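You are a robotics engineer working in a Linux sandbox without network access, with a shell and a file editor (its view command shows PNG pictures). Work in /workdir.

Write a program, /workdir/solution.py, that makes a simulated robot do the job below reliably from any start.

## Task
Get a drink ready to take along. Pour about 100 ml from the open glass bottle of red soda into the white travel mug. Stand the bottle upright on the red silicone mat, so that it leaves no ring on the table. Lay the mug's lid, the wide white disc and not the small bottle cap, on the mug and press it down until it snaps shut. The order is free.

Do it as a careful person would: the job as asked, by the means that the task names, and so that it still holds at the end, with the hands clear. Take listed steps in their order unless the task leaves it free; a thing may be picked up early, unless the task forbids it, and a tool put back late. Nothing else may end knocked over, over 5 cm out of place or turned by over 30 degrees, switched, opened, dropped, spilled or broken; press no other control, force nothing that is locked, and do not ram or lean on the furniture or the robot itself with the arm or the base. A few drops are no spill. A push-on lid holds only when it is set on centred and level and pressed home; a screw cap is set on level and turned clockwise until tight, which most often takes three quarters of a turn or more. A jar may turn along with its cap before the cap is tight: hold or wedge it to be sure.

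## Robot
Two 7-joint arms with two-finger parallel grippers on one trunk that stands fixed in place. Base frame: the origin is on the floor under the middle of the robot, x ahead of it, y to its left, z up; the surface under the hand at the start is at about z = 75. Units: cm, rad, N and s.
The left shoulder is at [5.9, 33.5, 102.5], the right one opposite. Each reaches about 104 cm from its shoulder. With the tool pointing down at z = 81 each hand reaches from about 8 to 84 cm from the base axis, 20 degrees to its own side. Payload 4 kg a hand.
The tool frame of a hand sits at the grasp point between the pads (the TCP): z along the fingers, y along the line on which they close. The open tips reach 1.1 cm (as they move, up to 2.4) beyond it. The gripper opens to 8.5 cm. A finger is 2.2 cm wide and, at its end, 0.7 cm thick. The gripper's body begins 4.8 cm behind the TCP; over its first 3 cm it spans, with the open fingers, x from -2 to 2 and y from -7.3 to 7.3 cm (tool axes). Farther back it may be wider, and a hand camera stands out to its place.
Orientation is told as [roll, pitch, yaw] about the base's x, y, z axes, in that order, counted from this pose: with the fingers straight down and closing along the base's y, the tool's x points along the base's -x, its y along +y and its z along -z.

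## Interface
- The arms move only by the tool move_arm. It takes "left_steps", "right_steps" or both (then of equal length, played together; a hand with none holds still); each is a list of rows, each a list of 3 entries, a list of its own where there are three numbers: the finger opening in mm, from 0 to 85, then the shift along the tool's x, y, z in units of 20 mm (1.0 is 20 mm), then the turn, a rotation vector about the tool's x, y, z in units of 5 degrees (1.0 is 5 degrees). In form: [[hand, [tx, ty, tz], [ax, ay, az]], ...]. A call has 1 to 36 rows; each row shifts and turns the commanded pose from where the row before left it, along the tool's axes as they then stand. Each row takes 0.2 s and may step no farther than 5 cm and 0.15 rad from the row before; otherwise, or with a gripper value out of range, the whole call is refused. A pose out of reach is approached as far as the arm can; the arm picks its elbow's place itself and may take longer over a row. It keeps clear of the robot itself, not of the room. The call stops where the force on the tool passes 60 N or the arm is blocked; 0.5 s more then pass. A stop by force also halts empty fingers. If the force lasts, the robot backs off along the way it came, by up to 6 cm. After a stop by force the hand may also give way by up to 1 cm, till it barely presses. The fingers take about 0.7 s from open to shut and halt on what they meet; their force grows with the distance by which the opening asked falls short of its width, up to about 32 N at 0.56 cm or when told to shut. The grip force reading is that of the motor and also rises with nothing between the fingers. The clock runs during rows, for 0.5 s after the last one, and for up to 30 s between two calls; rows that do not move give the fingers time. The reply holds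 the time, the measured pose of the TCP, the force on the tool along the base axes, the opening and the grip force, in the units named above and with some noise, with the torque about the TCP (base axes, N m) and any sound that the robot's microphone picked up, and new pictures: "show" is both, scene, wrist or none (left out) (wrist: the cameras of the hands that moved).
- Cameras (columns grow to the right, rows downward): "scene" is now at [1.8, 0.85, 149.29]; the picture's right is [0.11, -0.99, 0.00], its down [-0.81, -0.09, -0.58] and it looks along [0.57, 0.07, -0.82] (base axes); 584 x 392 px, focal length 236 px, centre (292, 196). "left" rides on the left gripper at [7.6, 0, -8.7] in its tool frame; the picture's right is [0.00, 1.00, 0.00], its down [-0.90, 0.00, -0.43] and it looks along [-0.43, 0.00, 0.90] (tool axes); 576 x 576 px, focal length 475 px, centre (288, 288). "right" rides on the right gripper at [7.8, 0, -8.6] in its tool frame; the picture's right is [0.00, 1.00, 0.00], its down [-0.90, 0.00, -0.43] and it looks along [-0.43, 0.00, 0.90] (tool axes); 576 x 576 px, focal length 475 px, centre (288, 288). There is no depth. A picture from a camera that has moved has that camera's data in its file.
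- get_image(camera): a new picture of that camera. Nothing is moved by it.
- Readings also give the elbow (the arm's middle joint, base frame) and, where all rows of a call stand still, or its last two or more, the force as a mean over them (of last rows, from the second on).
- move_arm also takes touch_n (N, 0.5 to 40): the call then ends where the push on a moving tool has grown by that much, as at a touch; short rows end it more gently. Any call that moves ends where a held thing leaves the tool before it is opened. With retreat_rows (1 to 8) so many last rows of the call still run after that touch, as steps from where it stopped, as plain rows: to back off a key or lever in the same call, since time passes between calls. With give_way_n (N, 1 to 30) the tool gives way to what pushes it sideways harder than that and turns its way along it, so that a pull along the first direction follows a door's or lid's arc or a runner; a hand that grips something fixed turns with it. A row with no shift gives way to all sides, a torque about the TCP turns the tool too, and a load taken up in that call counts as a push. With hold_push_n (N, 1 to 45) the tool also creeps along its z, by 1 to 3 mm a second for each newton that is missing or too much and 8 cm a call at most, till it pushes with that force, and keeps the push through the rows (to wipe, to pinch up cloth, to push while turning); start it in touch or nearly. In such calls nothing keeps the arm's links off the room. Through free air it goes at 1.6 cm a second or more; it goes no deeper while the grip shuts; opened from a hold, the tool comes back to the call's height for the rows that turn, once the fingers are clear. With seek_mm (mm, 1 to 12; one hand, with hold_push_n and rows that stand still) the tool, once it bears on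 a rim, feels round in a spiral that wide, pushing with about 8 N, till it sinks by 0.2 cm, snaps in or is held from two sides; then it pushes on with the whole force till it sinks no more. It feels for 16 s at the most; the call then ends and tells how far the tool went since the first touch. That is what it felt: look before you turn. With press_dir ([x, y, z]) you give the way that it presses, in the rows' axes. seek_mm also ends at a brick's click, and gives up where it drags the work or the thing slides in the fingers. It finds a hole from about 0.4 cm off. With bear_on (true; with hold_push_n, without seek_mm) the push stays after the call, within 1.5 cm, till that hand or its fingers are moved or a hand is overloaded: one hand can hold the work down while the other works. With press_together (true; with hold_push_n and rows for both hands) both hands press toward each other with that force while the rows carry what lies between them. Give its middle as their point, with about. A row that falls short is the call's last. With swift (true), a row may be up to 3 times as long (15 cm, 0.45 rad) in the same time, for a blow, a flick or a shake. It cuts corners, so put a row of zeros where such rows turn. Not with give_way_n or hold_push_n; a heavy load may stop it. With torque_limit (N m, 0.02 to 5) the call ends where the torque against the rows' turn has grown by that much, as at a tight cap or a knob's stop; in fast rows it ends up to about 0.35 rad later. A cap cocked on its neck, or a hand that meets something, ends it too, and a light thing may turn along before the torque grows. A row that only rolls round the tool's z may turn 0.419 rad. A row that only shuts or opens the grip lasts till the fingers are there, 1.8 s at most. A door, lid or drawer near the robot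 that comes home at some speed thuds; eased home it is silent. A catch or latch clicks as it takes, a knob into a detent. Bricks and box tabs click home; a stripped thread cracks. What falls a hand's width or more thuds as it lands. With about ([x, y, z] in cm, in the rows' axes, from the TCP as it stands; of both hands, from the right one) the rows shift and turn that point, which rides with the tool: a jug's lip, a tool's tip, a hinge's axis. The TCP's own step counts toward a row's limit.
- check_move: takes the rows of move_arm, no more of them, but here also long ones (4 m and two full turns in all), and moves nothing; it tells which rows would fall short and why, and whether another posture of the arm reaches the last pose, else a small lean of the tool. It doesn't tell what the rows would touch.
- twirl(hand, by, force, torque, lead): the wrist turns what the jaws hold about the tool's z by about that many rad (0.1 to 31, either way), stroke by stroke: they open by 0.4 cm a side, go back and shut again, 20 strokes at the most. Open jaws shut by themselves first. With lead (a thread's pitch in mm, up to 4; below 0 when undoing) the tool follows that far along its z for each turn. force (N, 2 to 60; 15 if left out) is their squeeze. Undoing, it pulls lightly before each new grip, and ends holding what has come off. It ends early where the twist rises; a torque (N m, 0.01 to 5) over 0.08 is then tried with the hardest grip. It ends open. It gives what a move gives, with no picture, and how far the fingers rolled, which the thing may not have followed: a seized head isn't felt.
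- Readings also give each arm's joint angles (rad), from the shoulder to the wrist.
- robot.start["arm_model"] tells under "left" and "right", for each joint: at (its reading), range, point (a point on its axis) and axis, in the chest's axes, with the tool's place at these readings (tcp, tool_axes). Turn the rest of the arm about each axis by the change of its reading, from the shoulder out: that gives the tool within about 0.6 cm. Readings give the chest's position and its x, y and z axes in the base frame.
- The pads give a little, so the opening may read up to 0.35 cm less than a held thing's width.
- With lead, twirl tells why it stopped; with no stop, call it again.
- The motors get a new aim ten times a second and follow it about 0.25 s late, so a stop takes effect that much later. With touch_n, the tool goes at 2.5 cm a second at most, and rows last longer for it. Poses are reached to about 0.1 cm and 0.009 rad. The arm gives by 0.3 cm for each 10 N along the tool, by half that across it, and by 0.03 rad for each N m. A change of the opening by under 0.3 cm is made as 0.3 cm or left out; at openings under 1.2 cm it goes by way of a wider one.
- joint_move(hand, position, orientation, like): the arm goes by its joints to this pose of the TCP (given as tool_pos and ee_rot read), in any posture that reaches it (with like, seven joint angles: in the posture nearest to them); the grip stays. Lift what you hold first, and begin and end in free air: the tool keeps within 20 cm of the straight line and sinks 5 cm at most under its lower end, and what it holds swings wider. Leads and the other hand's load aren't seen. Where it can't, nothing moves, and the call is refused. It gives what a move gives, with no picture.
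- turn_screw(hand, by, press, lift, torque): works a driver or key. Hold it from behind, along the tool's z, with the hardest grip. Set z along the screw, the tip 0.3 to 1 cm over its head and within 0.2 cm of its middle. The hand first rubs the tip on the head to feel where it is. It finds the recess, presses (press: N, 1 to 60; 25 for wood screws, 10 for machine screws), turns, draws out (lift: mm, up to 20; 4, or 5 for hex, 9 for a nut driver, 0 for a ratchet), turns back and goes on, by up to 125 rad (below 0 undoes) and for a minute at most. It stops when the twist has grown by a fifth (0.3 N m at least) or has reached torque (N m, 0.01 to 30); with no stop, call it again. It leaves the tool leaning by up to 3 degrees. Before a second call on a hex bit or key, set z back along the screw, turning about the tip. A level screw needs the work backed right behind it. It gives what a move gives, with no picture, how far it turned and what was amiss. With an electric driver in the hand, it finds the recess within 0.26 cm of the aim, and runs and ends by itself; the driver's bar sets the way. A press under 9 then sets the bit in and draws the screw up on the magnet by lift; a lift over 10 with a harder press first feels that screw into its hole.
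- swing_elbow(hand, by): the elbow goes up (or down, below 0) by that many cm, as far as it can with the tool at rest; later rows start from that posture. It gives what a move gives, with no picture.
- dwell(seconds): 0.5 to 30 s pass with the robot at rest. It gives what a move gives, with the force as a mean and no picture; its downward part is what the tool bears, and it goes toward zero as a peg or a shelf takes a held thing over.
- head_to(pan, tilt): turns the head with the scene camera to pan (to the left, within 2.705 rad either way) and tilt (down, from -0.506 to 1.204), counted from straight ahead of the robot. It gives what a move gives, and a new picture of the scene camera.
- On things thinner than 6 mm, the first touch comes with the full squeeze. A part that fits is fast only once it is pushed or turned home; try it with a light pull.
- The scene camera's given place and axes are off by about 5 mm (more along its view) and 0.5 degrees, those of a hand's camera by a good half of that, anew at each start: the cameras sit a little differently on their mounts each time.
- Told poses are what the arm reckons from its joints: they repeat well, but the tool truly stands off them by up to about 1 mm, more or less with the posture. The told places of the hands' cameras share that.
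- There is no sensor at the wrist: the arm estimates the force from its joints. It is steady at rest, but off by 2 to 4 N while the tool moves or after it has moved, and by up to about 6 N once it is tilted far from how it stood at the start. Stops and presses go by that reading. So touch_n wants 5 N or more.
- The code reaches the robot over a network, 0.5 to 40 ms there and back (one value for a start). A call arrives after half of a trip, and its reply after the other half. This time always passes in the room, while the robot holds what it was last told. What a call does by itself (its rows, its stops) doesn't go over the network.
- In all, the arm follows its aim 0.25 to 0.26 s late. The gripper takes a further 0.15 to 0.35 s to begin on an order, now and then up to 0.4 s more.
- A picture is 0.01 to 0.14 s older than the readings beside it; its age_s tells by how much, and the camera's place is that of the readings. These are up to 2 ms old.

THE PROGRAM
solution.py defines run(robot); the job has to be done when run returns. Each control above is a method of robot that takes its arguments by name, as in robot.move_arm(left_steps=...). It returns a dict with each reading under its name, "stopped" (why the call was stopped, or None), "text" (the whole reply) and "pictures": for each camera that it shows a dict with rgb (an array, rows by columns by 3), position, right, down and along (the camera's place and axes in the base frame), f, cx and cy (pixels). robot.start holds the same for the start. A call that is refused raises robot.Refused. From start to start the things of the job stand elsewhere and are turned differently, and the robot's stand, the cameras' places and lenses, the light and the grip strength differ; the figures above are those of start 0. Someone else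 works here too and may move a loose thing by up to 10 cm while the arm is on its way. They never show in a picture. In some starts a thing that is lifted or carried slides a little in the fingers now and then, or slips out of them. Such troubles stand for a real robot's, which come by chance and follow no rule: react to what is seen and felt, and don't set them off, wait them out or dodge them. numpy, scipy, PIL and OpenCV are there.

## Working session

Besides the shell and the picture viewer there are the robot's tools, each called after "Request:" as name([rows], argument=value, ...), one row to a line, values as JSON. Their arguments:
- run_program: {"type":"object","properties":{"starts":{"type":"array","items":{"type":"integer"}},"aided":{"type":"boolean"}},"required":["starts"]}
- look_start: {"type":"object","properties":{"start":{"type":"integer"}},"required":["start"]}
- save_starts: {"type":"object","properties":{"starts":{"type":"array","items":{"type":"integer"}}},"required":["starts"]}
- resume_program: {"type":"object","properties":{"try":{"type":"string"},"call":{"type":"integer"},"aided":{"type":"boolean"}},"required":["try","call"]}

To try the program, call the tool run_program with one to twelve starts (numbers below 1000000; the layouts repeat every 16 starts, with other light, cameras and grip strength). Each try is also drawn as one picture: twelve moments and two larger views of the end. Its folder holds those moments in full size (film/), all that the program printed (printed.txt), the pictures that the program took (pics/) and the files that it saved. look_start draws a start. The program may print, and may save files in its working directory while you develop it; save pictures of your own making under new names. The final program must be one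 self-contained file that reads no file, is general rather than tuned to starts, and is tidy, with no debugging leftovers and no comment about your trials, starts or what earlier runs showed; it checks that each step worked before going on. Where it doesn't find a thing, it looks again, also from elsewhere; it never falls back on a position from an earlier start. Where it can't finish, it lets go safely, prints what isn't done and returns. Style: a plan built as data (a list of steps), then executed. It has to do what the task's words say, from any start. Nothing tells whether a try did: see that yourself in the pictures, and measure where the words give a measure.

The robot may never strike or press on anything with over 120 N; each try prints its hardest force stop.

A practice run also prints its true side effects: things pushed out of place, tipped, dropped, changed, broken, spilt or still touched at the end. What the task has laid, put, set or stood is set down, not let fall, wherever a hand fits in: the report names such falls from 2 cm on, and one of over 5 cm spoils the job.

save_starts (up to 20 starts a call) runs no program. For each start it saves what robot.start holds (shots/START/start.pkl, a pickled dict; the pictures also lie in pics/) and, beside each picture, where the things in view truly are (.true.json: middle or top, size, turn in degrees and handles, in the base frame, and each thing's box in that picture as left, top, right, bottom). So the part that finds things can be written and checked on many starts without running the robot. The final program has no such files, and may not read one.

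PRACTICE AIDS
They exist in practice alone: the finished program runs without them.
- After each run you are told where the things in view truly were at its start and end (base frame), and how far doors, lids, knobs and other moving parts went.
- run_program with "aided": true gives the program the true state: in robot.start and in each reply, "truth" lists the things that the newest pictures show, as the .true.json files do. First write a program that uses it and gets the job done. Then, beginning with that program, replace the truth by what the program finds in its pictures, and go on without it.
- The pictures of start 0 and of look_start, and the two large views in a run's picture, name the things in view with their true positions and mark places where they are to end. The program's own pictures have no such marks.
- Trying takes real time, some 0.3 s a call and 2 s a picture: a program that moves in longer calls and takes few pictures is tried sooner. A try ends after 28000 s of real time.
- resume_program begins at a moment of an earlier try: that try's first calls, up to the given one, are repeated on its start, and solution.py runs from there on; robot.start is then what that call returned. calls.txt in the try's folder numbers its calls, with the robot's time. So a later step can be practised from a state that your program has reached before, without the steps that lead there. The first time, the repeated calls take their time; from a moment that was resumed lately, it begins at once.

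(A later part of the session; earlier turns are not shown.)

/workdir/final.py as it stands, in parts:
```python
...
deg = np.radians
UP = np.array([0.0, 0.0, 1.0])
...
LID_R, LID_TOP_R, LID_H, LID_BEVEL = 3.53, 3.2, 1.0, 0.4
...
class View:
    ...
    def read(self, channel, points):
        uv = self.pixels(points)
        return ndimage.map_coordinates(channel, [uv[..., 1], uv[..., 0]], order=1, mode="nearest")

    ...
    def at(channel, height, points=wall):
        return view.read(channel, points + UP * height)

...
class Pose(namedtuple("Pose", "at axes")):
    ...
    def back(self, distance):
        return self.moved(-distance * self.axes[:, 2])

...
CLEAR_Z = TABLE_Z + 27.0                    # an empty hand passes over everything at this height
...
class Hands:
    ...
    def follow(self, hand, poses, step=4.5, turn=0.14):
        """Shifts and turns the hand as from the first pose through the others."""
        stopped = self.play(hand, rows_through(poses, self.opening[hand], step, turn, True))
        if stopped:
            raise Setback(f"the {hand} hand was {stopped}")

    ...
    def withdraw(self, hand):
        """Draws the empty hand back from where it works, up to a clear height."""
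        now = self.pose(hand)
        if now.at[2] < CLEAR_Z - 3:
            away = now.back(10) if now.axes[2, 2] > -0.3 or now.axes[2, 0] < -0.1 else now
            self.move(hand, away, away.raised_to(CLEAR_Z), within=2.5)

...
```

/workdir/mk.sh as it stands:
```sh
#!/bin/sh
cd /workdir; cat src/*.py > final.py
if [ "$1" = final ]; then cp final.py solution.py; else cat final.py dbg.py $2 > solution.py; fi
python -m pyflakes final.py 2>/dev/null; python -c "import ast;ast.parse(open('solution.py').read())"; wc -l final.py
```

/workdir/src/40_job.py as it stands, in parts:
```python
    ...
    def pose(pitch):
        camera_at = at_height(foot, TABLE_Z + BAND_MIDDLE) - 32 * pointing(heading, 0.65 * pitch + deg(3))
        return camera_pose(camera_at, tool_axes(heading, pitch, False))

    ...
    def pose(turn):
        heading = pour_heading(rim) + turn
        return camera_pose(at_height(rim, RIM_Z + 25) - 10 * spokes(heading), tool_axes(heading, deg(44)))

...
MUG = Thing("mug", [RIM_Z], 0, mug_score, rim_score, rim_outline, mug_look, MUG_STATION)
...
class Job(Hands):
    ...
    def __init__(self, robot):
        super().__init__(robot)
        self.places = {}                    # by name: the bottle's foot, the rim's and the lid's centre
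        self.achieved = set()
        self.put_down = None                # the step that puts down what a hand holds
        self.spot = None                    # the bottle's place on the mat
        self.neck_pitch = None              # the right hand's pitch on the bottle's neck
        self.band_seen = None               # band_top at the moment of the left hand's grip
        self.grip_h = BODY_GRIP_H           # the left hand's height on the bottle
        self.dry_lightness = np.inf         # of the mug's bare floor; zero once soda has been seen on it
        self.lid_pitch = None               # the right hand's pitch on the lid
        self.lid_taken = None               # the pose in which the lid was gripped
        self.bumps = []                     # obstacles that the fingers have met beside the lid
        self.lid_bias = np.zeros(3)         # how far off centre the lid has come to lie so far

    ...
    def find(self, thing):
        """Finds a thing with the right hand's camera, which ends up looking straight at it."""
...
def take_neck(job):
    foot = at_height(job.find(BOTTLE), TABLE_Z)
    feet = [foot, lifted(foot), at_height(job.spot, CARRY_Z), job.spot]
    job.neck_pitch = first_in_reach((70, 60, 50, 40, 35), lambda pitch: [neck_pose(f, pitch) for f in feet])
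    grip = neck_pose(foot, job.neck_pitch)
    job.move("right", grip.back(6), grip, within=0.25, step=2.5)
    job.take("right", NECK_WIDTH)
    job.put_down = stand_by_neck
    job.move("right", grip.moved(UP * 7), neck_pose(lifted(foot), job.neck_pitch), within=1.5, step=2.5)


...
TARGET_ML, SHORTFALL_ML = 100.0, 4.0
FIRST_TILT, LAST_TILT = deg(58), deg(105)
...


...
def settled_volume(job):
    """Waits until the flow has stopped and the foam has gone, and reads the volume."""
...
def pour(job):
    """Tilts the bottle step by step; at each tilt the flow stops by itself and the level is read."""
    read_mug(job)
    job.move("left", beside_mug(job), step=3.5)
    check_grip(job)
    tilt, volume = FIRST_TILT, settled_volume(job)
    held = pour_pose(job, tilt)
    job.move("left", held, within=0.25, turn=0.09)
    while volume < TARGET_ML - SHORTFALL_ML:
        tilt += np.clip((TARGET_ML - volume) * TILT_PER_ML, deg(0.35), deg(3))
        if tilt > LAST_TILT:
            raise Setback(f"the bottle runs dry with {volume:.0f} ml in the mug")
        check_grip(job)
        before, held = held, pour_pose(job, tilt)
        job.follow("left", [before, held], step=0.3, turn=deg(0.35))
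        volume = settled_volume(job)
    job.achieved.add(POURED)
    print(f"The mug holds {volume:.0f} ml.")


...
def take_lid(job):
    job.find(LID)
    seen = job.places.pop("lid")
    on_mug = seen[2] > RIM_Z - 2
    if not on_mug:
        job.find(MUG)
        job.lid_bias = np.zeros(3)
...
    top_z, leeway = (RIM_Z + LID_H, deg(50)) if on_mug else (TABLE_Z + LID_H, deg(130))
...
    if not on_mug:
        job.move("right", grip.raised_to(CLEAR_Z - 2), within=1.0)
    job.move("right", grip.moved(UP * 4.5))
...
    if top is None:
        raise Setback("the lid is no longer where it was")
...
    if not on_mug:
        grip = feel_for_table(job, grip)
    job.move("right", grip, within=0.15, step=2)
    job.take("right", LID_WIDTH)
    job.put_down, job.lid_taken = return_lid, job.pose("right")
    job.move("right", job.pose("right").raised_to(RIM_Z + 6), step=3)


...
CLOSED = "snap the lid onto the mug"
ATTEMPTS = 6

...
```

View /tmp/a.png

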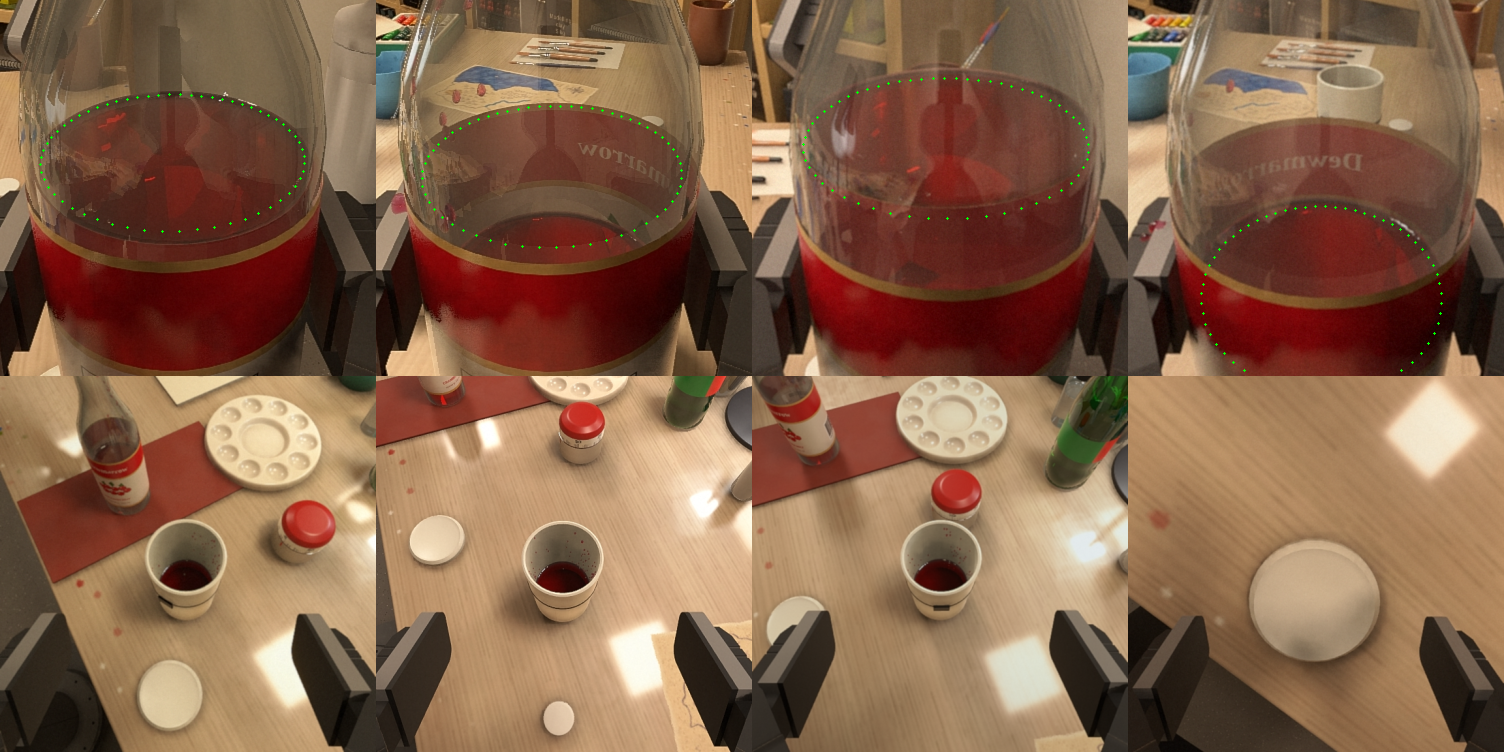

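```bash
cd /workdir && python - <<'EOF'
p='src/40_job.py'; s=open(p).read()
def rep(a,b):
    global s
    assert s.count(a)==1,(s.count(a),a); s=s.replace(a,b)
rep('''        tilt += np.clip((TARGET_ML - volume) * TILT_PER_ML, deg(0.35), deg(3))
''','''        tilt += np.clip((TARGET_ML - volume) * TILT_PER_ML, LEAST_STEP, MOST_STEP)
        tilt = max(tilt, job.tilt_reached - MOST_STEP)
''')
rep('''        job.follow("left", [before, held], step=0.3, turn=deg(0.35))
        volume = settled_volume(job)
''','''        job.follow("left", [before, held], step=0.3, turn=LEAST_STEP)
        volume, job.tilt_reached = settled_volume(job), max(tilt, job.tilt_reached)
''')
rep('''FIRST_TILT, LAST_TILT = deg(58), deg(105)
''','''FIRST_TILT, LAST_TILT = deg(58), deg(105)
LEAST_STEP, MOST_STEP = deg(0.35), deg(3)
''')
rep('''        self.dry_lightness = np.inf ''','''        self.tilt_reached = 0.0             # the bottle has given what it gives up to this tilt
        self.dry_lightness = np.inf ''')
rep('''    if not on_mug:
        job.find(MUG)
        job.lid_bias = np.zeros(3)
''','''    if on_mug:
        job.places["mug"] = seen - UP * LID_H
    else:
        job.find(MUG)
        job.lid_bias = np.zeros(3)
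''')
rep("ATTEMPTS = 6","ATTEMPTS = 8")
rep("(70, 60, 50, 40, 35)","(70, 60, 50, 40, 35, 25)")
open(p,'w').write(s)
p='src/30_move.py'; s=open(p).read()
rep('''        """Draws the empty hand back from where it works, up to a clear height."""
        now = self.pose(hand)
        if now.at[2] < CLEAR_Z - 3:
            away = now.back(10) if now.axes[2, 2] > -0.3 or now.axes[2, 0] < -0.1 else now
''','''        """Draws the empty hand up to a clear height; from the bottle, first back along the fingers."""
        now = self.pose(hand)
        if now.at[2] < CLEAR_Z - 3:
            camera_below = now.axes[2, 0] < -0.1
            away = now.back(10) if hand == "left" or camera_below else now
''')
open(p,'w').write(s)
EOF
./mk.sh final; sed -n '/^# -* finding the things/,$p' final.py; head -c 900 runs/014_start1/calls.txt; awk 'length>115' final.py | wc -l
```

```text
1004 final.py
# ---------------------------------------------------------------- finding the things


def pour_heading(rim):
    """The way the bottle points in pouring; near the robot it swings so that its foot stays clear."""
    return -deg(40) * ramp(rim[0], 48, 32)


def bottle_look(foot):
    heading = bearing(SHOULDER, foot) + deg(20)

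    def pose(pitch):
        camera_at = at_height(foot, TABLE_Z + BAND_MIDDLE) - 32 * pointing(heading, 0.65 * pitch + deg(3))
        return camera_pose(camera_at, tool_axes(heading, pitch, False))

    return pose(first_in_reach((55, 45, 35), lambda pitch: [pose(pitch)]))


def mug_look(rim):
    """From the side of the pouring bottle, steep enough to see the far edge of the mug's floor."""
    def pose(turn):
        heading = pour_heading(rim) + turn
        return camera_pose(at_height(rim, RIM_Z + 25) - 10 * spokes(heading), tool_axes(heading, deg(44)))

    return pose(first_in_reach((70, 85, 100, 115, 130, 55), lambda turn: [pose(turn)]))


def lid_look(top):
    return camera_pose(at_height(top, RIM_Z + 25), tool_axes(bearing(SHOULDER, top), deg(90) - CAMERA_LEAN))


Thing = namedtuple("Thing", "name heights mark_h far_score close_score outline look station")
BOTTLE = Thing("bottle", [TABLE_Z], BAND_MIDDLE, bottle_score, bottle_score, band_outline,
               bottle_look, BOTTLE_STATION)
MUG = Thing("mug", [RIM_Z], 0, mug_score, rim_score, rim_outline, mug_look, MUG_STATION)
LID = Thing("lid", [TABLE_Z + LID_H, RIM_Z + LID_H], 0, lid_score, lid_score, lid_outline,
            lid_look, MUG_STATION)
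WORK_MIDDLE, WORK_REACH = np.array([62.0, 0.0, 0.0]), (38, 44, 0)
HEAD_TURNS = [(0.0, 0.9), (-0.3, 0.75), (0.3, 1.05)]


class Job(Hands):
    """The robot with what it has learnt about the things, and what it has achieved."""

    def __init__(self, robot):
        super().__init__(robot)
        self.places = {}                    # by name: the bottle's foot, the rim's and the lid's centre
        self.achieved = set()
        self.put_down = None                # the step that puts down what a hand holds
        self.spot = None                    # the bottle's place on the mat
        self.neck_pitch = None              # the right hand's pitch on the bottle's neck
        self.band_seen = None               # band_top at the moment of the left hand's grip
        self.grip_h = BODY_GRIP_H           # the left hand's height on the bottle
        self.tilt_reached = 0.0             # the bottle has given what it gives up to this tilt
        self.dry_lightness = np.inf         # of the mug's bare floor; zero once soda has been seen on it
        self.lid_pitch = None               # the right hand's pitch on the lid
        self.lid_taken = None               # the pose in which the lid was gripped
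        self.bumps = []                     # obstacles that the fingers have met beside the lid
        self.lid_bias = np.zeros(3)         # how far off centre the lid has come to lie so far

    def call(self, control, **arguments):
        """As Hands.call; also listens for the lid's snap."""
        reply = super().call(control, **arguments)
        heard = [line for line in reply["text"].splitlines() if line.startswith("heard")]
        if self.put_down is return_lid and any("snap" in line for line in heard):
            self.achieved.add(CLOSED)
        return reply

    def scene_views(self):
        for pan, tilt in HEAD_TURNS:
            yield View(self.call("head_to", pan=pan, tilt=tilt)["pictures"]["scene"])

    def hints(self, thing):
        """Where to look for a thing: where it was, where the head sees its like, then all over."""
        if thing.name in self.places:
            yield self.places[thing.name]
        self.park(thing.station)
        tried = []
        for view in self.scene_views():
            for z in thing.heights:
                places = at_height(WORK_MIDDLE, z) + grid(WORK_REACH, 0.4)
                for place, score in peaks(lambda part: thing.far_score(view, part), places, 3):
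                    if score > 0.3 and all(np.linalg.norm(place - other) > 5 for other in tried):
                        tried.append(place)
                        yield place
        for z in thing.heights:
            yield from at_height(WORK_MIDDLE, z) + grid((10, 20, 0), 20) - [8, 8, 0]

    def find(self, thing):
        """Finds a thing with the right hand's camera, which ends up looking straight at it."""
        for place in self.hints(thing):
            for _ in range(3):
                look = thing.look(place)
                if not in_reach(look, slack=3):
                    break
                self.move("right", look, within=3.0)
                view = self.view("right")
                levels = sorted(thing.heights, key=lambda z: abs(z - place[2]))
                found = (locate(view, thing, at_height(place, z)) for z in levels)
                aimed, place = place, next((p for p in found if p is not None), None)
                if place is None:
                    break
                if apart(place, aimed) < 3:
                    self.places[thing.name] = place
                    return place
        self.places.pop(thing.name, None)
        raise Setback(f"the {thing.name} is nowhere to be seen")


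# ---------------------------------------------------------------- steps: the bottle onto the mat

NECK_GRIP_H, NECK_WIDTH = 19.9, 2.75
BODY_GRIP_H, BODY_WIDTH = 8.5, 5.95
CARRY_Z = RIM_Z + 2.0                       # the height of a carried bottle's foot


def choose_spot(job):
    """Finds the mat and, on its middle line, a place for the bottle with room beside the mug."""
    job.park(LEFT_STATION)
    job.park(BOTTLE_STATION)
    places = at_height(WORK_MIDDLE, MAT_Z) + grid(WORK_REACH, 0.8)
    for view in job.scene_views():
        (centre, score), heading = max(
            ((peaks(lambda p: mat_score(view, p, heading), places, 1)[0], heading)
             for heading in deg(np.arange(-90, 90, 10))), key=lambda found: found[0][1])
        if score > 0.55:
            [(mug, _)] = peaks(lambda p: mug_score(view, p), at_height(WORK_MIDDLE, RIM_Z) + grid(WORK_REACH, 0.4), 1)
            spots = centre + np.arange(-6, 6)[:, None] * spokes(heading)
            job.spot = spots[(np.minimum(apart(spots, mug), 13) - 0.2 * apart(spots, centre)).argmax()]
            return
    raise Setback("the mat is nowhere to be seen")


def neck_pose(foot, pitch):
    return Pose(foot + UP * NECK_GRIP_H, tool_axes(bearing(SHOULDER, foot) + deg(20), pitch, False))


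def lifted(foot):
    """Where a bottle's foot is lifted to: above the mug's height, and a little nearer."""
    return at_height(foot, CARRY_Z) - 3 * spokes(bearing(SHOULDER, foot))


def take_neck(job):
    foot = at_height(job.find(BOTTLE), TABLE_Z)
    feet = [foot, lifted(foot), at_height(job.spot, CARRY_Z), job.spot]
    job.neck_pitch = first_in_reach((70, 60, 50, 40, 35, 25), lambda pitch: [neck_pose(f, pitch) for f in feet])
    grip = neck_pose(foot, job.neck_pitch)
    job.move("right", grip.back(6), grip, within=0.25, step=2.5)
    job.take("right", NECK_WIDTH)
    job.put_down = stand_by_neck
    job.move("right", grip.moved(UP * 7), neck_pose(lifted(foot), job.neck_pitch), within=1.5, step=2.5)


def stand_by_neck(job):
    down = neck_pose(job.spot, job.neck_pitch)
    carry_z = CARRY_Z + NECK_GRIP_H
    if apart(job.pose("right").at, down.at) > 2:
        job.move("right", job.pose("right").raised_to(carry_z), down.raised_to(carry_z), within=1.5, step=3.5)
    job.move("right", down.moved(UP * 3.2), step=2.5)
    job.lower("right", down.at[2] - 1.5, down.at[2] + 2.6)
    job.grip("right", OPEN)
    job.places["bottle"] = job.spot
    job.park(MUG_STATION)


def body_pose(foot, grip_h=BODY_GRIP_H):
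    return Pose(foot + UP * grip_h, tool_axes(deg(-75), 0))


def look_at_bottle(job):
    """Looks from the left hand whether the bottle stands on the mat, and exactly where."""
    job.achieved.discard(ON_MAT)
    for back, rise in ((14, 5), (20, 12)):
        job.move("left", body_pose(job.places["bottle"]).back(back).moved(UP * rise))
        view = job.view("left")
        foot = locate(view, BOTTLE, at_height(job.places["bottle"], MAT_Z))
        if foot is not None:
            job.places["bottle"] = at_height(foot, MAT_Z)
            if stands_on_mat(view, foot):
                job.achieved.add(ON_MAT)
                return


def check_bottle(job):
    look_at_bottle(job)
    if ON_MAT not in job.achieved:
        raise Setback("the bottle is not seen standing on the mat")


# ---------------------------------------------------------------- steps: pouring

TARGET_ML, SHORTFALL_ML = 100.0, 4.0
FIRST_TILT, LAST_TILT = deg(58), deg(105)
LEAST_STEP, MOST_STEP = deg(0.35), deg(3)
TILT_PER_ML = deg(1 / 30)                   # a little less than the bottle needs where it flows fastest


def read_mug(job):
    """One look into the mug: the soda's volume in ml, or None while light foam covers it."""
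    view = job.view("right")
    rim = fit(view, MUG, job.places["mug"])
    if rim is None:
        raise Setback("the mug is no longer where it was")
    job.places["mug"] = rim
    purity, lightness = floor_look(view, rim)
    if purity > 0.25:
        job.dry_lightness = 0.0
        return soda_volume(view, rim)
    if lightness < 1.25 * job.dry_lightness:
        job.dry_lightness = lightness
        return 0.0
    return None


def settled_volume(job):
    """Waits until the flow has stopped and the foam has gone, and reads the volume."""
    before = 0.0
    for wait in (3, 4, 3, 3, 3, 3, 4, 6, 10):
        job.call("dwell", seconds=wait)
        volume = read_mug(job)
        if volume is not None and before is not None and abs(volume - before) < 2.5:
            return volume
        before = volume
    raise Setback("the level in the mug cannot be read")


def watch_mug(job):
    if np.abs(job.pose("right").axes - BOTTLE_STATION.pose.axes).max() < 0.05:
        job.park(MUG_STATION)
    job.move("right", mug_look(job.find(MUG)))
    job.dry_lightness = np.inf
    read_mug(job)


def take_body(job):
    check_bottle(job)
    job.spot = job.places["bottle"]
    grip = body_pose(job.spot)
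    job.move("left", grip.back(7), grip, within=0.25, step=2.5)
    job.take("left", BODY_WIDTH)
    job.put_down, job.grip_h = stand_by_body, BODY_GRIP_H
    job.achieved.discard(ON_MAT)
    job.band_seen = band_top(job.view("left"), job.pose("left"))
    job.move("left", body_pose(at_height(job.spot, CARRY_Z)), step=2.5)


def measure_grip(job):
    """Sees how far the bottle has slid along in the left hand; False if that cannot be told."""
    band = band_top(job.view("left"), job.pose("left"))
    known = band is not None and job.band_seen is not None and job.state["left_width"] > BODY_WIDTH - 0.5
    if known:
        job.grip_h = BODY_GRIP_H + job.band_seen - band
    return known


def check_grip(job):
    if not measure_grip(job) or abs(job.grip_h - BODY_GRIP_H) > 2.5:
        raise Setback("the bottle has slid too far in the hand")


def pour_pose(job, tilt):
    """The left hand's pose that holds the tilted bottle's lip just over the mug's mouth."""
    rim = job.places["mug"]
    heading = pour_heading(rim)
    along, under = pointing(heading, tilt - np.pi / 2), pointing(heading, tilt)
    lip = at_height(rim, RIM_Z + 2.2) - 0.8 * spokes(heading)
    axes = np.column_stack([along, under, np.cross(along, under)]) * [1, -1, -1]
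    return Pose(lip - MOUTH_R * under - (BOTTLE_H - job.grip_h) * along, axes).raised_to(TABLE_Z + 14.5)


def beside_mug(job):
    """The bottle upright at carrying height, next to the mug."""
    return Pose(at_height(pour_pose(job, FIRST_TILT).at, CARRY_Z + BODY_GRIP_H), pour_pose(job, 0).axes)


def pour(job):
    """Tilts the bottle step by step; at each tilt the flow stops by itself and the level is read."""
    read_mug(job)
    job.move("left", beside_mug(job), step=3.5)
    check_grip(job)
    tilt, volume = FIRST_TILT, settled_volume(job)
    held = pour_pose(job, tilt)
    job.move("left", held, within=0.25, turn=0.09)
    while volume < TARGET_ML - SHORTFALL_ML:
        tilt += np.clip((TARGET_ML - volume) * TILT_PER_ML, LEAST_STEP, MOST_STEP)
        tilt = max(tilt, job.tilt_reached - MOST_STEP)
        if tilt > LAST_TILT:
            raise Setback(f"the bottle runs dry with {volume:.0f} ml in the mug")
        check_grip(job)
        before, held = held, pour_pose(job, tilt)
        job.follow("left", [before, held], step=0.3, turn=LEAST_STEP)
        volume, job.tilt_reached = settled_volume(job), max(tilt, job.tilt_reached)
    job.achieved.add(POURED)
    print(f"The mug holds {volume:.0f} ml.")


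def stand_by_body(job):
    down = body_pose(job.spot)
    if job.pose("left").axes[2, 0] < 0.95:
        job.move("left", pour_pose(job, FIRST_TILT), beside_mug(job), turn=0.1)
    if apart(job.pose("left").at, down.at) > 2:
        job.move("left", down.raised_to(CARRY_Z + BODY_GRIP_H), step=3.5)
    if measure_grip(job):
        job.move("left", body_pose(job.spot, job.grip_h + 2.8), step=2.5)
        job.lower("left", down.at[2] - 2.0, job.spot[2] + job.grip_h + 2.4)
    else:
        job.lower("left", down.at[2] - 2.0, job.spot[2] + BOTTLE_H)
    job.grip("left", OPEN)
    job.places["bottle"] = job.spot
    job.move("left", job.pose("left").back(8), step=2.5)


def park_left(job):
    job.park(LEFT_STATION)


# ---------------------------------------------------------------- steps: the lid

LID_WIDTH, LID_CENTRED = 7.0, 0.16
FINGER_HALF_WIDTH, OPEN_TIP, SHUT_TIP = 1.1, 1.1, 2.4
PRESS_N = 38


def lowest_tip(axes, tip):
    """From the TCP to the lowest place of the finger tips, which reach so far beyond it."""
    return tip * axes[:, 2] - FINGER_HALF_WIDTH * axes[:, 0] * (axes[2, 0] > 0.05)


def lid_grip(job, top, pitch, leeway):
    """The pose that grips a lid with its top face here, clear of the mug and the bottle."""
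    obstacles = [(job.places["bottle"], BOTTLE_R, MAT_Z + BOTTLE_H), *job.bumps]
    if top[2] < RIM_Z:
        obstacles.append((job.places["mug"], MUG_R, RIM_Z))
    axes = clear_pose(top, pitch, obstacles, leeway).axes
    tip = lowest_tip(axes, OPEN_TIP)
    return Pose(top - UP * (LID_H - 0.45) - tip * [0.5, 0.5, 1], axes)


def over_mug(job, pitch):
    """The pose that sets a lid on the mug, and one above from which the rim shows past the lid."""
    rim = at_height(job.places["mug"], RIM_Z)
    down = lid_grip(job, rim + UP * LID_H, pitch, deg(50))
    sight = down.axes @ [-np.sin(deg(8.5)), 0, np.cos(deg(8.5))]
    camera_h = 9.0 + (down.axes @ CAMERA_AT)[2]
    return down, camera_pose(rim + sight * camera_h / sight[2], down.axes)


def feel_for_table(job, grip):
    """The grip pose with the finger tips just off the table; notes where they meet something else."""
    job.move("right", grip.moved(UP * 1.2), within=0.15, step=2)
    try:
        job.lower("right", grip.at[2] - 1.2, grip.at[2] + 0.35)
    except Setback:
        job.bumps += [(grip.at + side * grip.axes[:, 1], 1.0, TABLE_Z + 6) for side in (-5.5, 5.5)]
        raise
    return job.pose("right").moved(UP * 0.45)


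def take_lid(job):
    job.find(LID)
    seen = job.places.pop("lid")
    on_mug = seen[2] > RIM_Z - 2
    if on_mug:
        job.places["mug"] = seen - UP * LID_H
    else:
        job.find(MUG)
        job.lid_bias = np.zeros(3)
    job.lid_pitch = first_in_reach((90, 80, 70, 60, 50), lambda pitch: over_mug(job, pitch))
    top_z, leeway = (RIM_Z + LID_H, deg(50)) if on_mug else (TABLE_Z + LID_H, deg(130))
    grip = lid_grip(job, at_height(seen, top_z), job.lid_pitch, leeway)
    if not on_mug:
        job.move("right", grip.raised_to(CLEAR_Z - 2), within=1.0)
    job.move("right", grip.moved(UP * 4.5))
    top = fit(job.view("right"), LID, at_height(seen, top_z), reach=1.44)
    if top is None:
        raise Setback("the lid is no longer where it was")
    grip = grip.moved(at_height(top - seen, 0))
    if not on_mug:
        grip = feel_for_table(job, grip)
    job.move("right", grip, within=0.15, step=2)
    job.take("right", LID_WIDTH)
    job.put_down, job.lid_taken = return_lid, job.pose("right")
    job.move("right", job.pose("right").raised_to(RIM_Z + 6), step=3)


def set_lid(job, down):
    job.move("right", down.moved(UP * 1.5), within=0.08, step=3)
    job.lower("right", down.at[2] - 1.8, down.at[2] + 1.0)
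    job.grip("right", OPEN)


def return_lid(job):
    job.move("right", job.pose("right").raised_to(RIM_Z + 6), job.lid_taken.raised_to(RIM_Z + 6))
    set_lid(job, job.lid_taken)


def lay_lid(job):
    """Sees the lid and the rim in one picture, sets the one on the other and checks the result."""
    for _ in range(3):
        down, above = over_mug(job, job.lid_pitch)
        job.move("right", above, within=0.25)
        view, hand, aimed = job.view("right"), job.pose("right"), at_height(job.places["mug"], RIM_Z)
        rim = fit(view, MUG, aimed, reach=1.44)
        rim = locate(view, MUG, aimed) if rim is None else rim
        top = fit(view, LID, hand.at - UP * 0.5, reach=1.44)
        if not job.holds("right") or rim is None or top is None:
            raise Setback("the lid in the hand or the mug's rim is not seen")
        job.places["mug"] = rim
        if apart(rim, aimed) < 1.5:
            break
    job.places["lid"] = rim + UP * LID_H
    set_lid(job, Pose(at_height(hand.at + rim - top - job.lid_bias, down.at[2]), down.axes))
    job.move("right", job.pose("right").moved(UP * 3), above, within=0.25, step=3)
    top = fit(job.view("right"), LID, job.places["lid"], reach=1.44)
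    if top is None:
        raise Setback("the lid is not seen on the mug")
    if apart(top, rim) > LID_CENTRED and CLOSED not in job.achieved:
        job.lid_bias += at_height(top - rim, 0) * 0.7
        raise Setback(f"the lid lies {apart(top, rim):.2f} cm off centre")


def press_lid(job):
    """Presses straight down on the lid's middle with shut fingers, and listens for the snap."""
    axes = job.pose("right").axes
    touch = Pose(at_height(job.places["lid"], RIM_Z + LID_H) - lowest_tip(axes, SHUT_TIP), axes)
    job.grip("right", SHUT)
    job.move("right", touch.moved(UP * 1.2), within=0.15, step=3)
    job.lower("right", touch.at[2] - 1.0, touch.at[2] + 0.6)
    job.play("right", [[SHUT, [0, 0, 0], [0, 0, 0]]] * 18, hold_push_n=PRESS_N, press_dir=(-axes[2]).tolist())
    job.move("right", touch.moved(UP * 4), step=2)
    job.grip("right", OPEN)
    if CLOSED not in job.achieved:
        raise Setback("the lid did not snap")


def park_right(job):
    job.park(MUG_STATION)


# ---------------------------------------------------------------- the plan

ON_MAT = "stand the bottle on the mat"
POURED = "pour 100 ml into the mug"
CLOSED = "snap the lid onto the mug"
ATTEMPTS = 8

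Step = namedtuple("Step", "goal action")
PLAN = [
    Step(ON_MAT, choose_spot),
    Step(ON_MAT, take_neck),
    Step(ON_MAT, stand_by_neck),
    Step(ON_MAT, check_bottle),
    Step(POURED, watch_mug),
    Step(POURED, take_body),
    Step(POURED, pour),
    Step(POURED, stand_by_body),
    Step(POURED, check_bottle),
    Step(CLOSED, park_left),
    Step(CLOSED, take_lid),
    Step(CLOSED, lay_lid),
    Step(CLOSED, press_lid),
    Step(CLOSED, park_right),
]


def let_go(job):
    """Puts down what a hand holds, and draws both hands clear."""
    job.call("dwell", seconds=1.0)
    if job.holds("left") or job.holds("right"):
        job.put_down(job)
    for hand in ("right", "left"):
        if job.opening[hand] != OPEN:
            job.grip(hand, OPEN)
    job.withdraw("right")
    if job.put_down is stand_by_body and ON_MAT not in job.achieved:
        job.withdraw("left")
        look_at_bottle(job)
    job.park(LEFT_STATION)


def open_goals(job):
    return [goal for goal in dict.fromkeys(step.goal for step in PLAN) if goal not in job.achieved]


def run(robot):
    """Runs the steps of the first open goal; after a setback, lets go and takes stock again."""
    job, attempts = Job(robot), Counter()
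    while open_goals(job) and attempts[open_goals(job)[0]] < ATTEMPTS:
        goal = open_goals(job)[0]
        attempts[goal] += 1
        try:
            for step in PLAN:
                if step.goal == goal:
                    step.action(job)
        except Setback as setback:
            print(f"Setback in {step.action.__name__}: {setback}.")
            for _ in range(3):
                try:
                    let_go(job)
                    break
                except Setback as hindrance:
                    print(f"Setback in letting go: {hindrance}.")
            else:
                break
    print("Not done: " + "; ".join(open_goals(job)) + "." if open_goals(job) else "The drink is ready.")
1 11.3 s joint_move
2 26.2 s joint_move
3 27.4 s head_to
4 29.9 s head_to
5 33.8 s move_arm
6 33.8 s get_image
7 36.3 s move_arm
8 38.5 s move_arm
9 41.0 s move_arm
10 45.1 s move_arm
11 47.0 s move_arm
12 51.9 s move_arm
13 54.2 s move_arm
14 55.6 s move_arm
15 64.3 s joint_move
16 66.2 s move_arm
17 66.3 s get_image
18 67.8 s move_arm
19 67.8 s get_image
20 69.5 s dwell
21 72.1 s move_arm
22 75.9 s joint_move
23 85.1 s joint_move
24 86.2 s head_to
25 92.3 s move_arm
26 92.3 s get_image
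27 95.0 s move_arm
28 97.3 s move_arm
29 100.2 s move_arm
30 101.3 s move_arm
31 103.3 s move_arm
32 107.7 s move_arm
33 109.8 s move_arm
34 111.2 s move_arm
35 120.9 s joint_move
36 122.8 s move_arm
37 122.8 s get_image
38 124.0 s head_to
39 127.9 s move_arm
40 127.9 s get_image
41 129.0 s move_arm
42 129.0 s get_image
43 130.4 s move_arm
44 130.4 s get_image
45 132.3 s move_arm
46 132.3 s get_image
47 1
```

```bash
cd /workdir && ls && cat mk.sh && cat src/10_head.py src/20_see.py
```

```text
dbg.py
ds.py
e1.py
e2.py
e3.py
e4.py
e5.py
e6.py
f1.py
final.py
kin.py
lib0.py
mk.sh
pics
runs
shots
sm.py
solution.py
src
start0
t1.py
t10.py
t11.py
t12.py
t13.py
t14.py
t15.py
t16.py
t2.py
t3.py
t4.py
t5.py
t6.py
t7.py
t8.py
t9.py
tl.py
x1.py
#!/bin/sh
cd /workdir; cat src/*.py > final.py
if [ "$1" = final ]; then cp final.py solution.py; else cat final.py dbg.py $2 > solution.py; fi
python -m pyflakes final.py 2>/dev/null; python -c "import ast;ast.parse(open('solution.py').read())"; wc -l final.py
"""Pour 100 ml of soda into the travel mug, stand the bottle on the mat and snap the lid on.

The right hand lifts the bottle out from among the other things by its neck and stands it on
the mat. The left hand takes it by the body and pours in portions while the right hand's camera
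reads the level in the mug, and stands it back on the mat. The right hand then fits the lid.
Lengths are in cm and angles in rad, in the base frame.
"""
import warnings
from collections import Counter, namedtuple

import cv2
import numpy as np
from scipy import ndimage
from scipy.spatial.transform import Rotation, Slerp

warnings.filterwarnings("ignore", message="Gimbal lock")
deg = np.radians
UP = np.array([0.0, 0.0, 1.0])

# ---------------------------------------------------------------- sizes of the things

TABLE_Z = 75.0
MAT_LENGTH, MAT_WIDTH, MAT_H = 29.0, 13.5, 0.4
BOTTLE_R, BOTTLE_H, MOUTH_R = 3.05, 21.2, 1.25
BAND_R, BAND_LOW, BAND_HIGH = 3.0, 8.14, 10.48      # the label's red band
MUG_H, MUG_DEPTH, MUG_RING_H = 12.5, 12.0, 7.5
MUG_R, MUG_INNER_R, MUG_FLOOR_R = 3.42, 3.17, 2.98
LID_R, LID_TOP_R, LID_H, LID_BEVEL = 3.53, 3.2, 1.0, 0.4
MAT_Z, RIM_Z = TABLE_Z + MAT_H, TABLE_Z + MUG_H
BAND_MIDDLE = (BAND_LOW + BAND_HIGH) / 2

# ---------------------------------------------------------------- geometry


def unit(v):
    return v / np.linalg.norm(v, axis=-1, keepdims=True)


def at_height(points, z):
    """The same x and y, at height z."""
    xy = np.asarray(points, float)[..., :2]
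    return np.concatenate([xy, np.full(xy.shape[:-1] + (1,), float(z))], axis=-1)


def apart(a, b):
    """The level distance between points."""
    return np.linalg.norm(a[..., :2] - b[..., :2], axis=-1)


def bearing(start, end):
    return np.arctan2(end[..., 1] - start[..., 1], end[..., 0] - start[..., 0])


def spokes(angles):
    """Level unit vectors with these bearings."""
    return np.stack([np.cos(angles), np.sin(angles), np.zeros_like(angles)], axis=-1)


def ring(count):
    return spokes(np.arange(count) * 2 * np.pi / count)


def grid(reach, step):
    """Offsets on a regular grid that reaches so far either way along each axis."""
    axes = [np.arange(-r, r + step / 2, step) for r in reach]
    return np.stack(np.meshgrid(*axes, indexing="ij"), axis=-1).reshape(-1, len(reach))


def ramp(value, low, high):
    return np.clip((value - low) / (high - low), 0, 1)


# ---------------------------------------------------------------- seeing


class View:
    """A picture with its camera; looks up image channels at points of the room."""

    def __init__(self, picture):
        self.origin = np.array(picture["position"], float)
        self.axes = unit(np.array([picture[k] for k in ("right", "down", "along")], float))
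        self.f = picture["f"]
        self.centre = np.array([picture["cx"], picture["cy"]]) - 0.5
        rgb = cv2.GaussianBlur(np.asarray(picture["rgb"], np.float32), (0, 0), 0.6)
        rgb /= max(np.percentile(rgb[..., 0], 80), 60.0)
        self.r, self.g, self.b = (np.ascontiguousarray(rgb[..., i]) for i in range(3))
        self.redness = self.r - self.g
        self.purity = self.redness / (self.r + self.g + 0.05)
        self.paleness = (rgb.min(axis=2) + 0.02) / (rgb.max(axis=2) + 0.02)
        self.relief = np.hypot(cv2.Sobel(self.g, -1, 1, 0), cv2.Sobel(self.g, -1, 0, 1)) / 8

    def pixels(self, points):
        local = (points - self.origin) @ self.axes.T
        return self.centre + self.f * local[..., :2] / np.maximum(local[..., 2:], 0.01)

    def shows(self, points, margin=10):
        uv = self.pixels(points)
        return ((uv >= margin) & (uv < np.array(self.g.shape[::-1]) - margin)).all(axis=-1)

    def read(self, channel, points):
        uv = self.pixels(points)
        return ndimage.map_coordinates(channel, [uv[..., 1], uv[..., 0]], order=1, mode="nearest")

    def pixel_size(self, points):
        return np.linalg.norm(points - self.origin, axis=-1, keepdims=True) / self.f

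    def facing(self, points, spread):
        """Level directions, spread round the one that leads from each point to the camera."""
        return spokes(bearing(points, self.origin)[..., None] + spread)

    def crossing(self, points, z):
        """Where the lines of sight to these points pass the height z."""
        rays = points - self.origin
        return self.origin + rays * (z - self.origin[2]) / rays[..., 2:]


def rim_score(view, centres):
    """How well the mug's light rim, round a darker and smooth hollow, shows at each place."""
    rim, out = centres[:, None], ring(32)
    gap = np.maximum(1.2 * view.pixel_size(rim), 0.1)
    light = view.read(view.g, rim + out * (MUG_INNER_R + gap / 1.5))
    dark = view.read(view.g, rim + out * (MUG_INNER_R - gap * 1.5))
    edge = np.clip((light - dark) / (light + dark + 0.1) / 0.15, -1, 1).mean(axis=1)
    hollow = rim + np.concatenate([out[::4] * 0.8, out[2::4] * 1.5, out[::2] * 2.1])
    smooth = ramp(np.median(view.read(view.relief, hollow), axis=1), 0.07, 0.025)
    white = ramp(np.median(view.read(view.paleness, rim + out * (MUG_INNER_R + 0.1)), axis=1), 0.3, 0.5)
    return edge * smooth * white * view.shows(centres)


def mug_score(view, centres):
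    """As rim_score, for a view from the side that also shows the plain wall and its black ring."""
    feet = centres - UP * MUG_H
    wall = feet[:, None] + MUG_R * view.facing(feet, deg(np.linspace(-45, 45, 7)))
    plain = np.array([view.read(view.g, wall + UP * (MUG_RING_H + h)) for h in (-3, -2, 2, 3)])
    line = np.min([view.read(view.g, wall + UP * (MUG_RING_H + h)) for h in (-0.4, 0, 0.4)], axis=0)
    tone = plain.mean(axis=0) + 0.05
    ringed = ramp(np.median(1 - line / tone, axis=1), 0.0, 0.25)
    even = ramp(np.median(plain.std(axis=0) / tone, axis=1), 0.2, 0.06)
    return rim_score(view, centres) * (0.4 + 0.6 * ringed) * (0.3 + 0.7 * even)


def lid_score(view, centres):
    """How well a plain pale disc of the lid's size shows with its top face at each place."""
    top, out = centres[:, None], ring(32)
    gap = np.maximum(view.pixel_size(top), 0.1)
    radii = (LID_TOP_R - gap, (LID_TOP_R + LID_R) / 2, LID_R + gap)
    step = ramp(np.ptp([view.read(view.b, top + out * r) for r in radii], axis=0), 0, 0.08)
    edge = (step.mean(axis=1) + 2 * np.quantile(step, 0.15, axis=1)) / 3
    face = top + np.concatenate([out[::4] * 1.0, out[2::4] * 1.8, out[::2] * 2.4])
    inside = view.read(view.b, face)
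    uneven = np.abs(inside - np.median(inside, axis=1, keepdims=True)).mean(axis=1)
    clutter = np.median(view.read(view.relief, top + np.concatenate([out * 5.0, out * 6.0])), axis=1)
    plain = np.exp(-(uneven / 0.05) ** 2 - (clutter / 0.03) ** 2)
    pale = ramp(np.median(view.read(view.paleness, face), axis=1), 0.4, 0.6)
    light = ramp(np.median(view.read(view.g, face), axis=1), 0.35, 0.6)
    return edge * plain * pale * light * view.shows(centres)


def bottle_score(view, feet):
    """How well the label's red band, light below and dark above, shows over each place."""
    wall = feet[:, None] + BOTTLE_R * view.facing(feet, deg(np.linspace(-60, 60, 9)))
    beside = feet[:, None] + (BOTTLE_R + 0.9) * view.facing(feet, deg(np.array([-90, 90])))

    def at(channel, height, points=wall):
        return view.read(channel, points + UP * height)

    band = np.minimum(at(view.redness, BAND_MIDDLE - 0.45), at(view.redness, BAND_MIDDLE + 0.35))
    label = ramp(band - at(view.redness, BAND_LOW - 0.9), 0, 0.35).mean(axis=1)
    soda = ramp(at(view.r, BAND_MIDDLE) - at(view.r, BAND_HIGH + 2.0), -0.2, 0.2).mean(axis=1)
    narrow = ramp(band.mean(axis=1) - at(view.redness, BAND_MIDDLE, beside).mean(axis=1), 0, 0.2)
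    return label * soda * (1 + narrow) / 2 * view.shows(feet + UP * BAND_MIDDLE)


def mat_score(view, centres, heading):
    """How well a red oblong of the mat's size, lying along a heading, shows at each place."""
    axes = spokes(heading + deg(np.array([0, 90])))
    half = np.array([MAT_LENGTH, MAT_WIDTH]) / 2
    cells = grid((1, 1), 0.5)
    border = cells[np.abs(cells).max(axis=1) > 0.9]

    def red(offsets):
        return ramp(view.read(view.purity, centres[:, None] + offsets @ axes), 0.18, 0.3).mean(axis=1)

    return (red(cells * (half - 1.2)) - red(border * (half + 1.2))) * view.shows(centres)


def peaks(score, places, count):
    """The best few places of a score that lie apart from each other, with their scores."""
    values = np.concatenate([score(part) for part in np.array_split(places, 1 + len(places) // 4000)])
    found = []
    for _ in range(count):
        best = values.argmax()
        found.append((places[best], float(values[best])))
        values[apart(places, places[best]) < 4.0] = -np.inf
    return found
```

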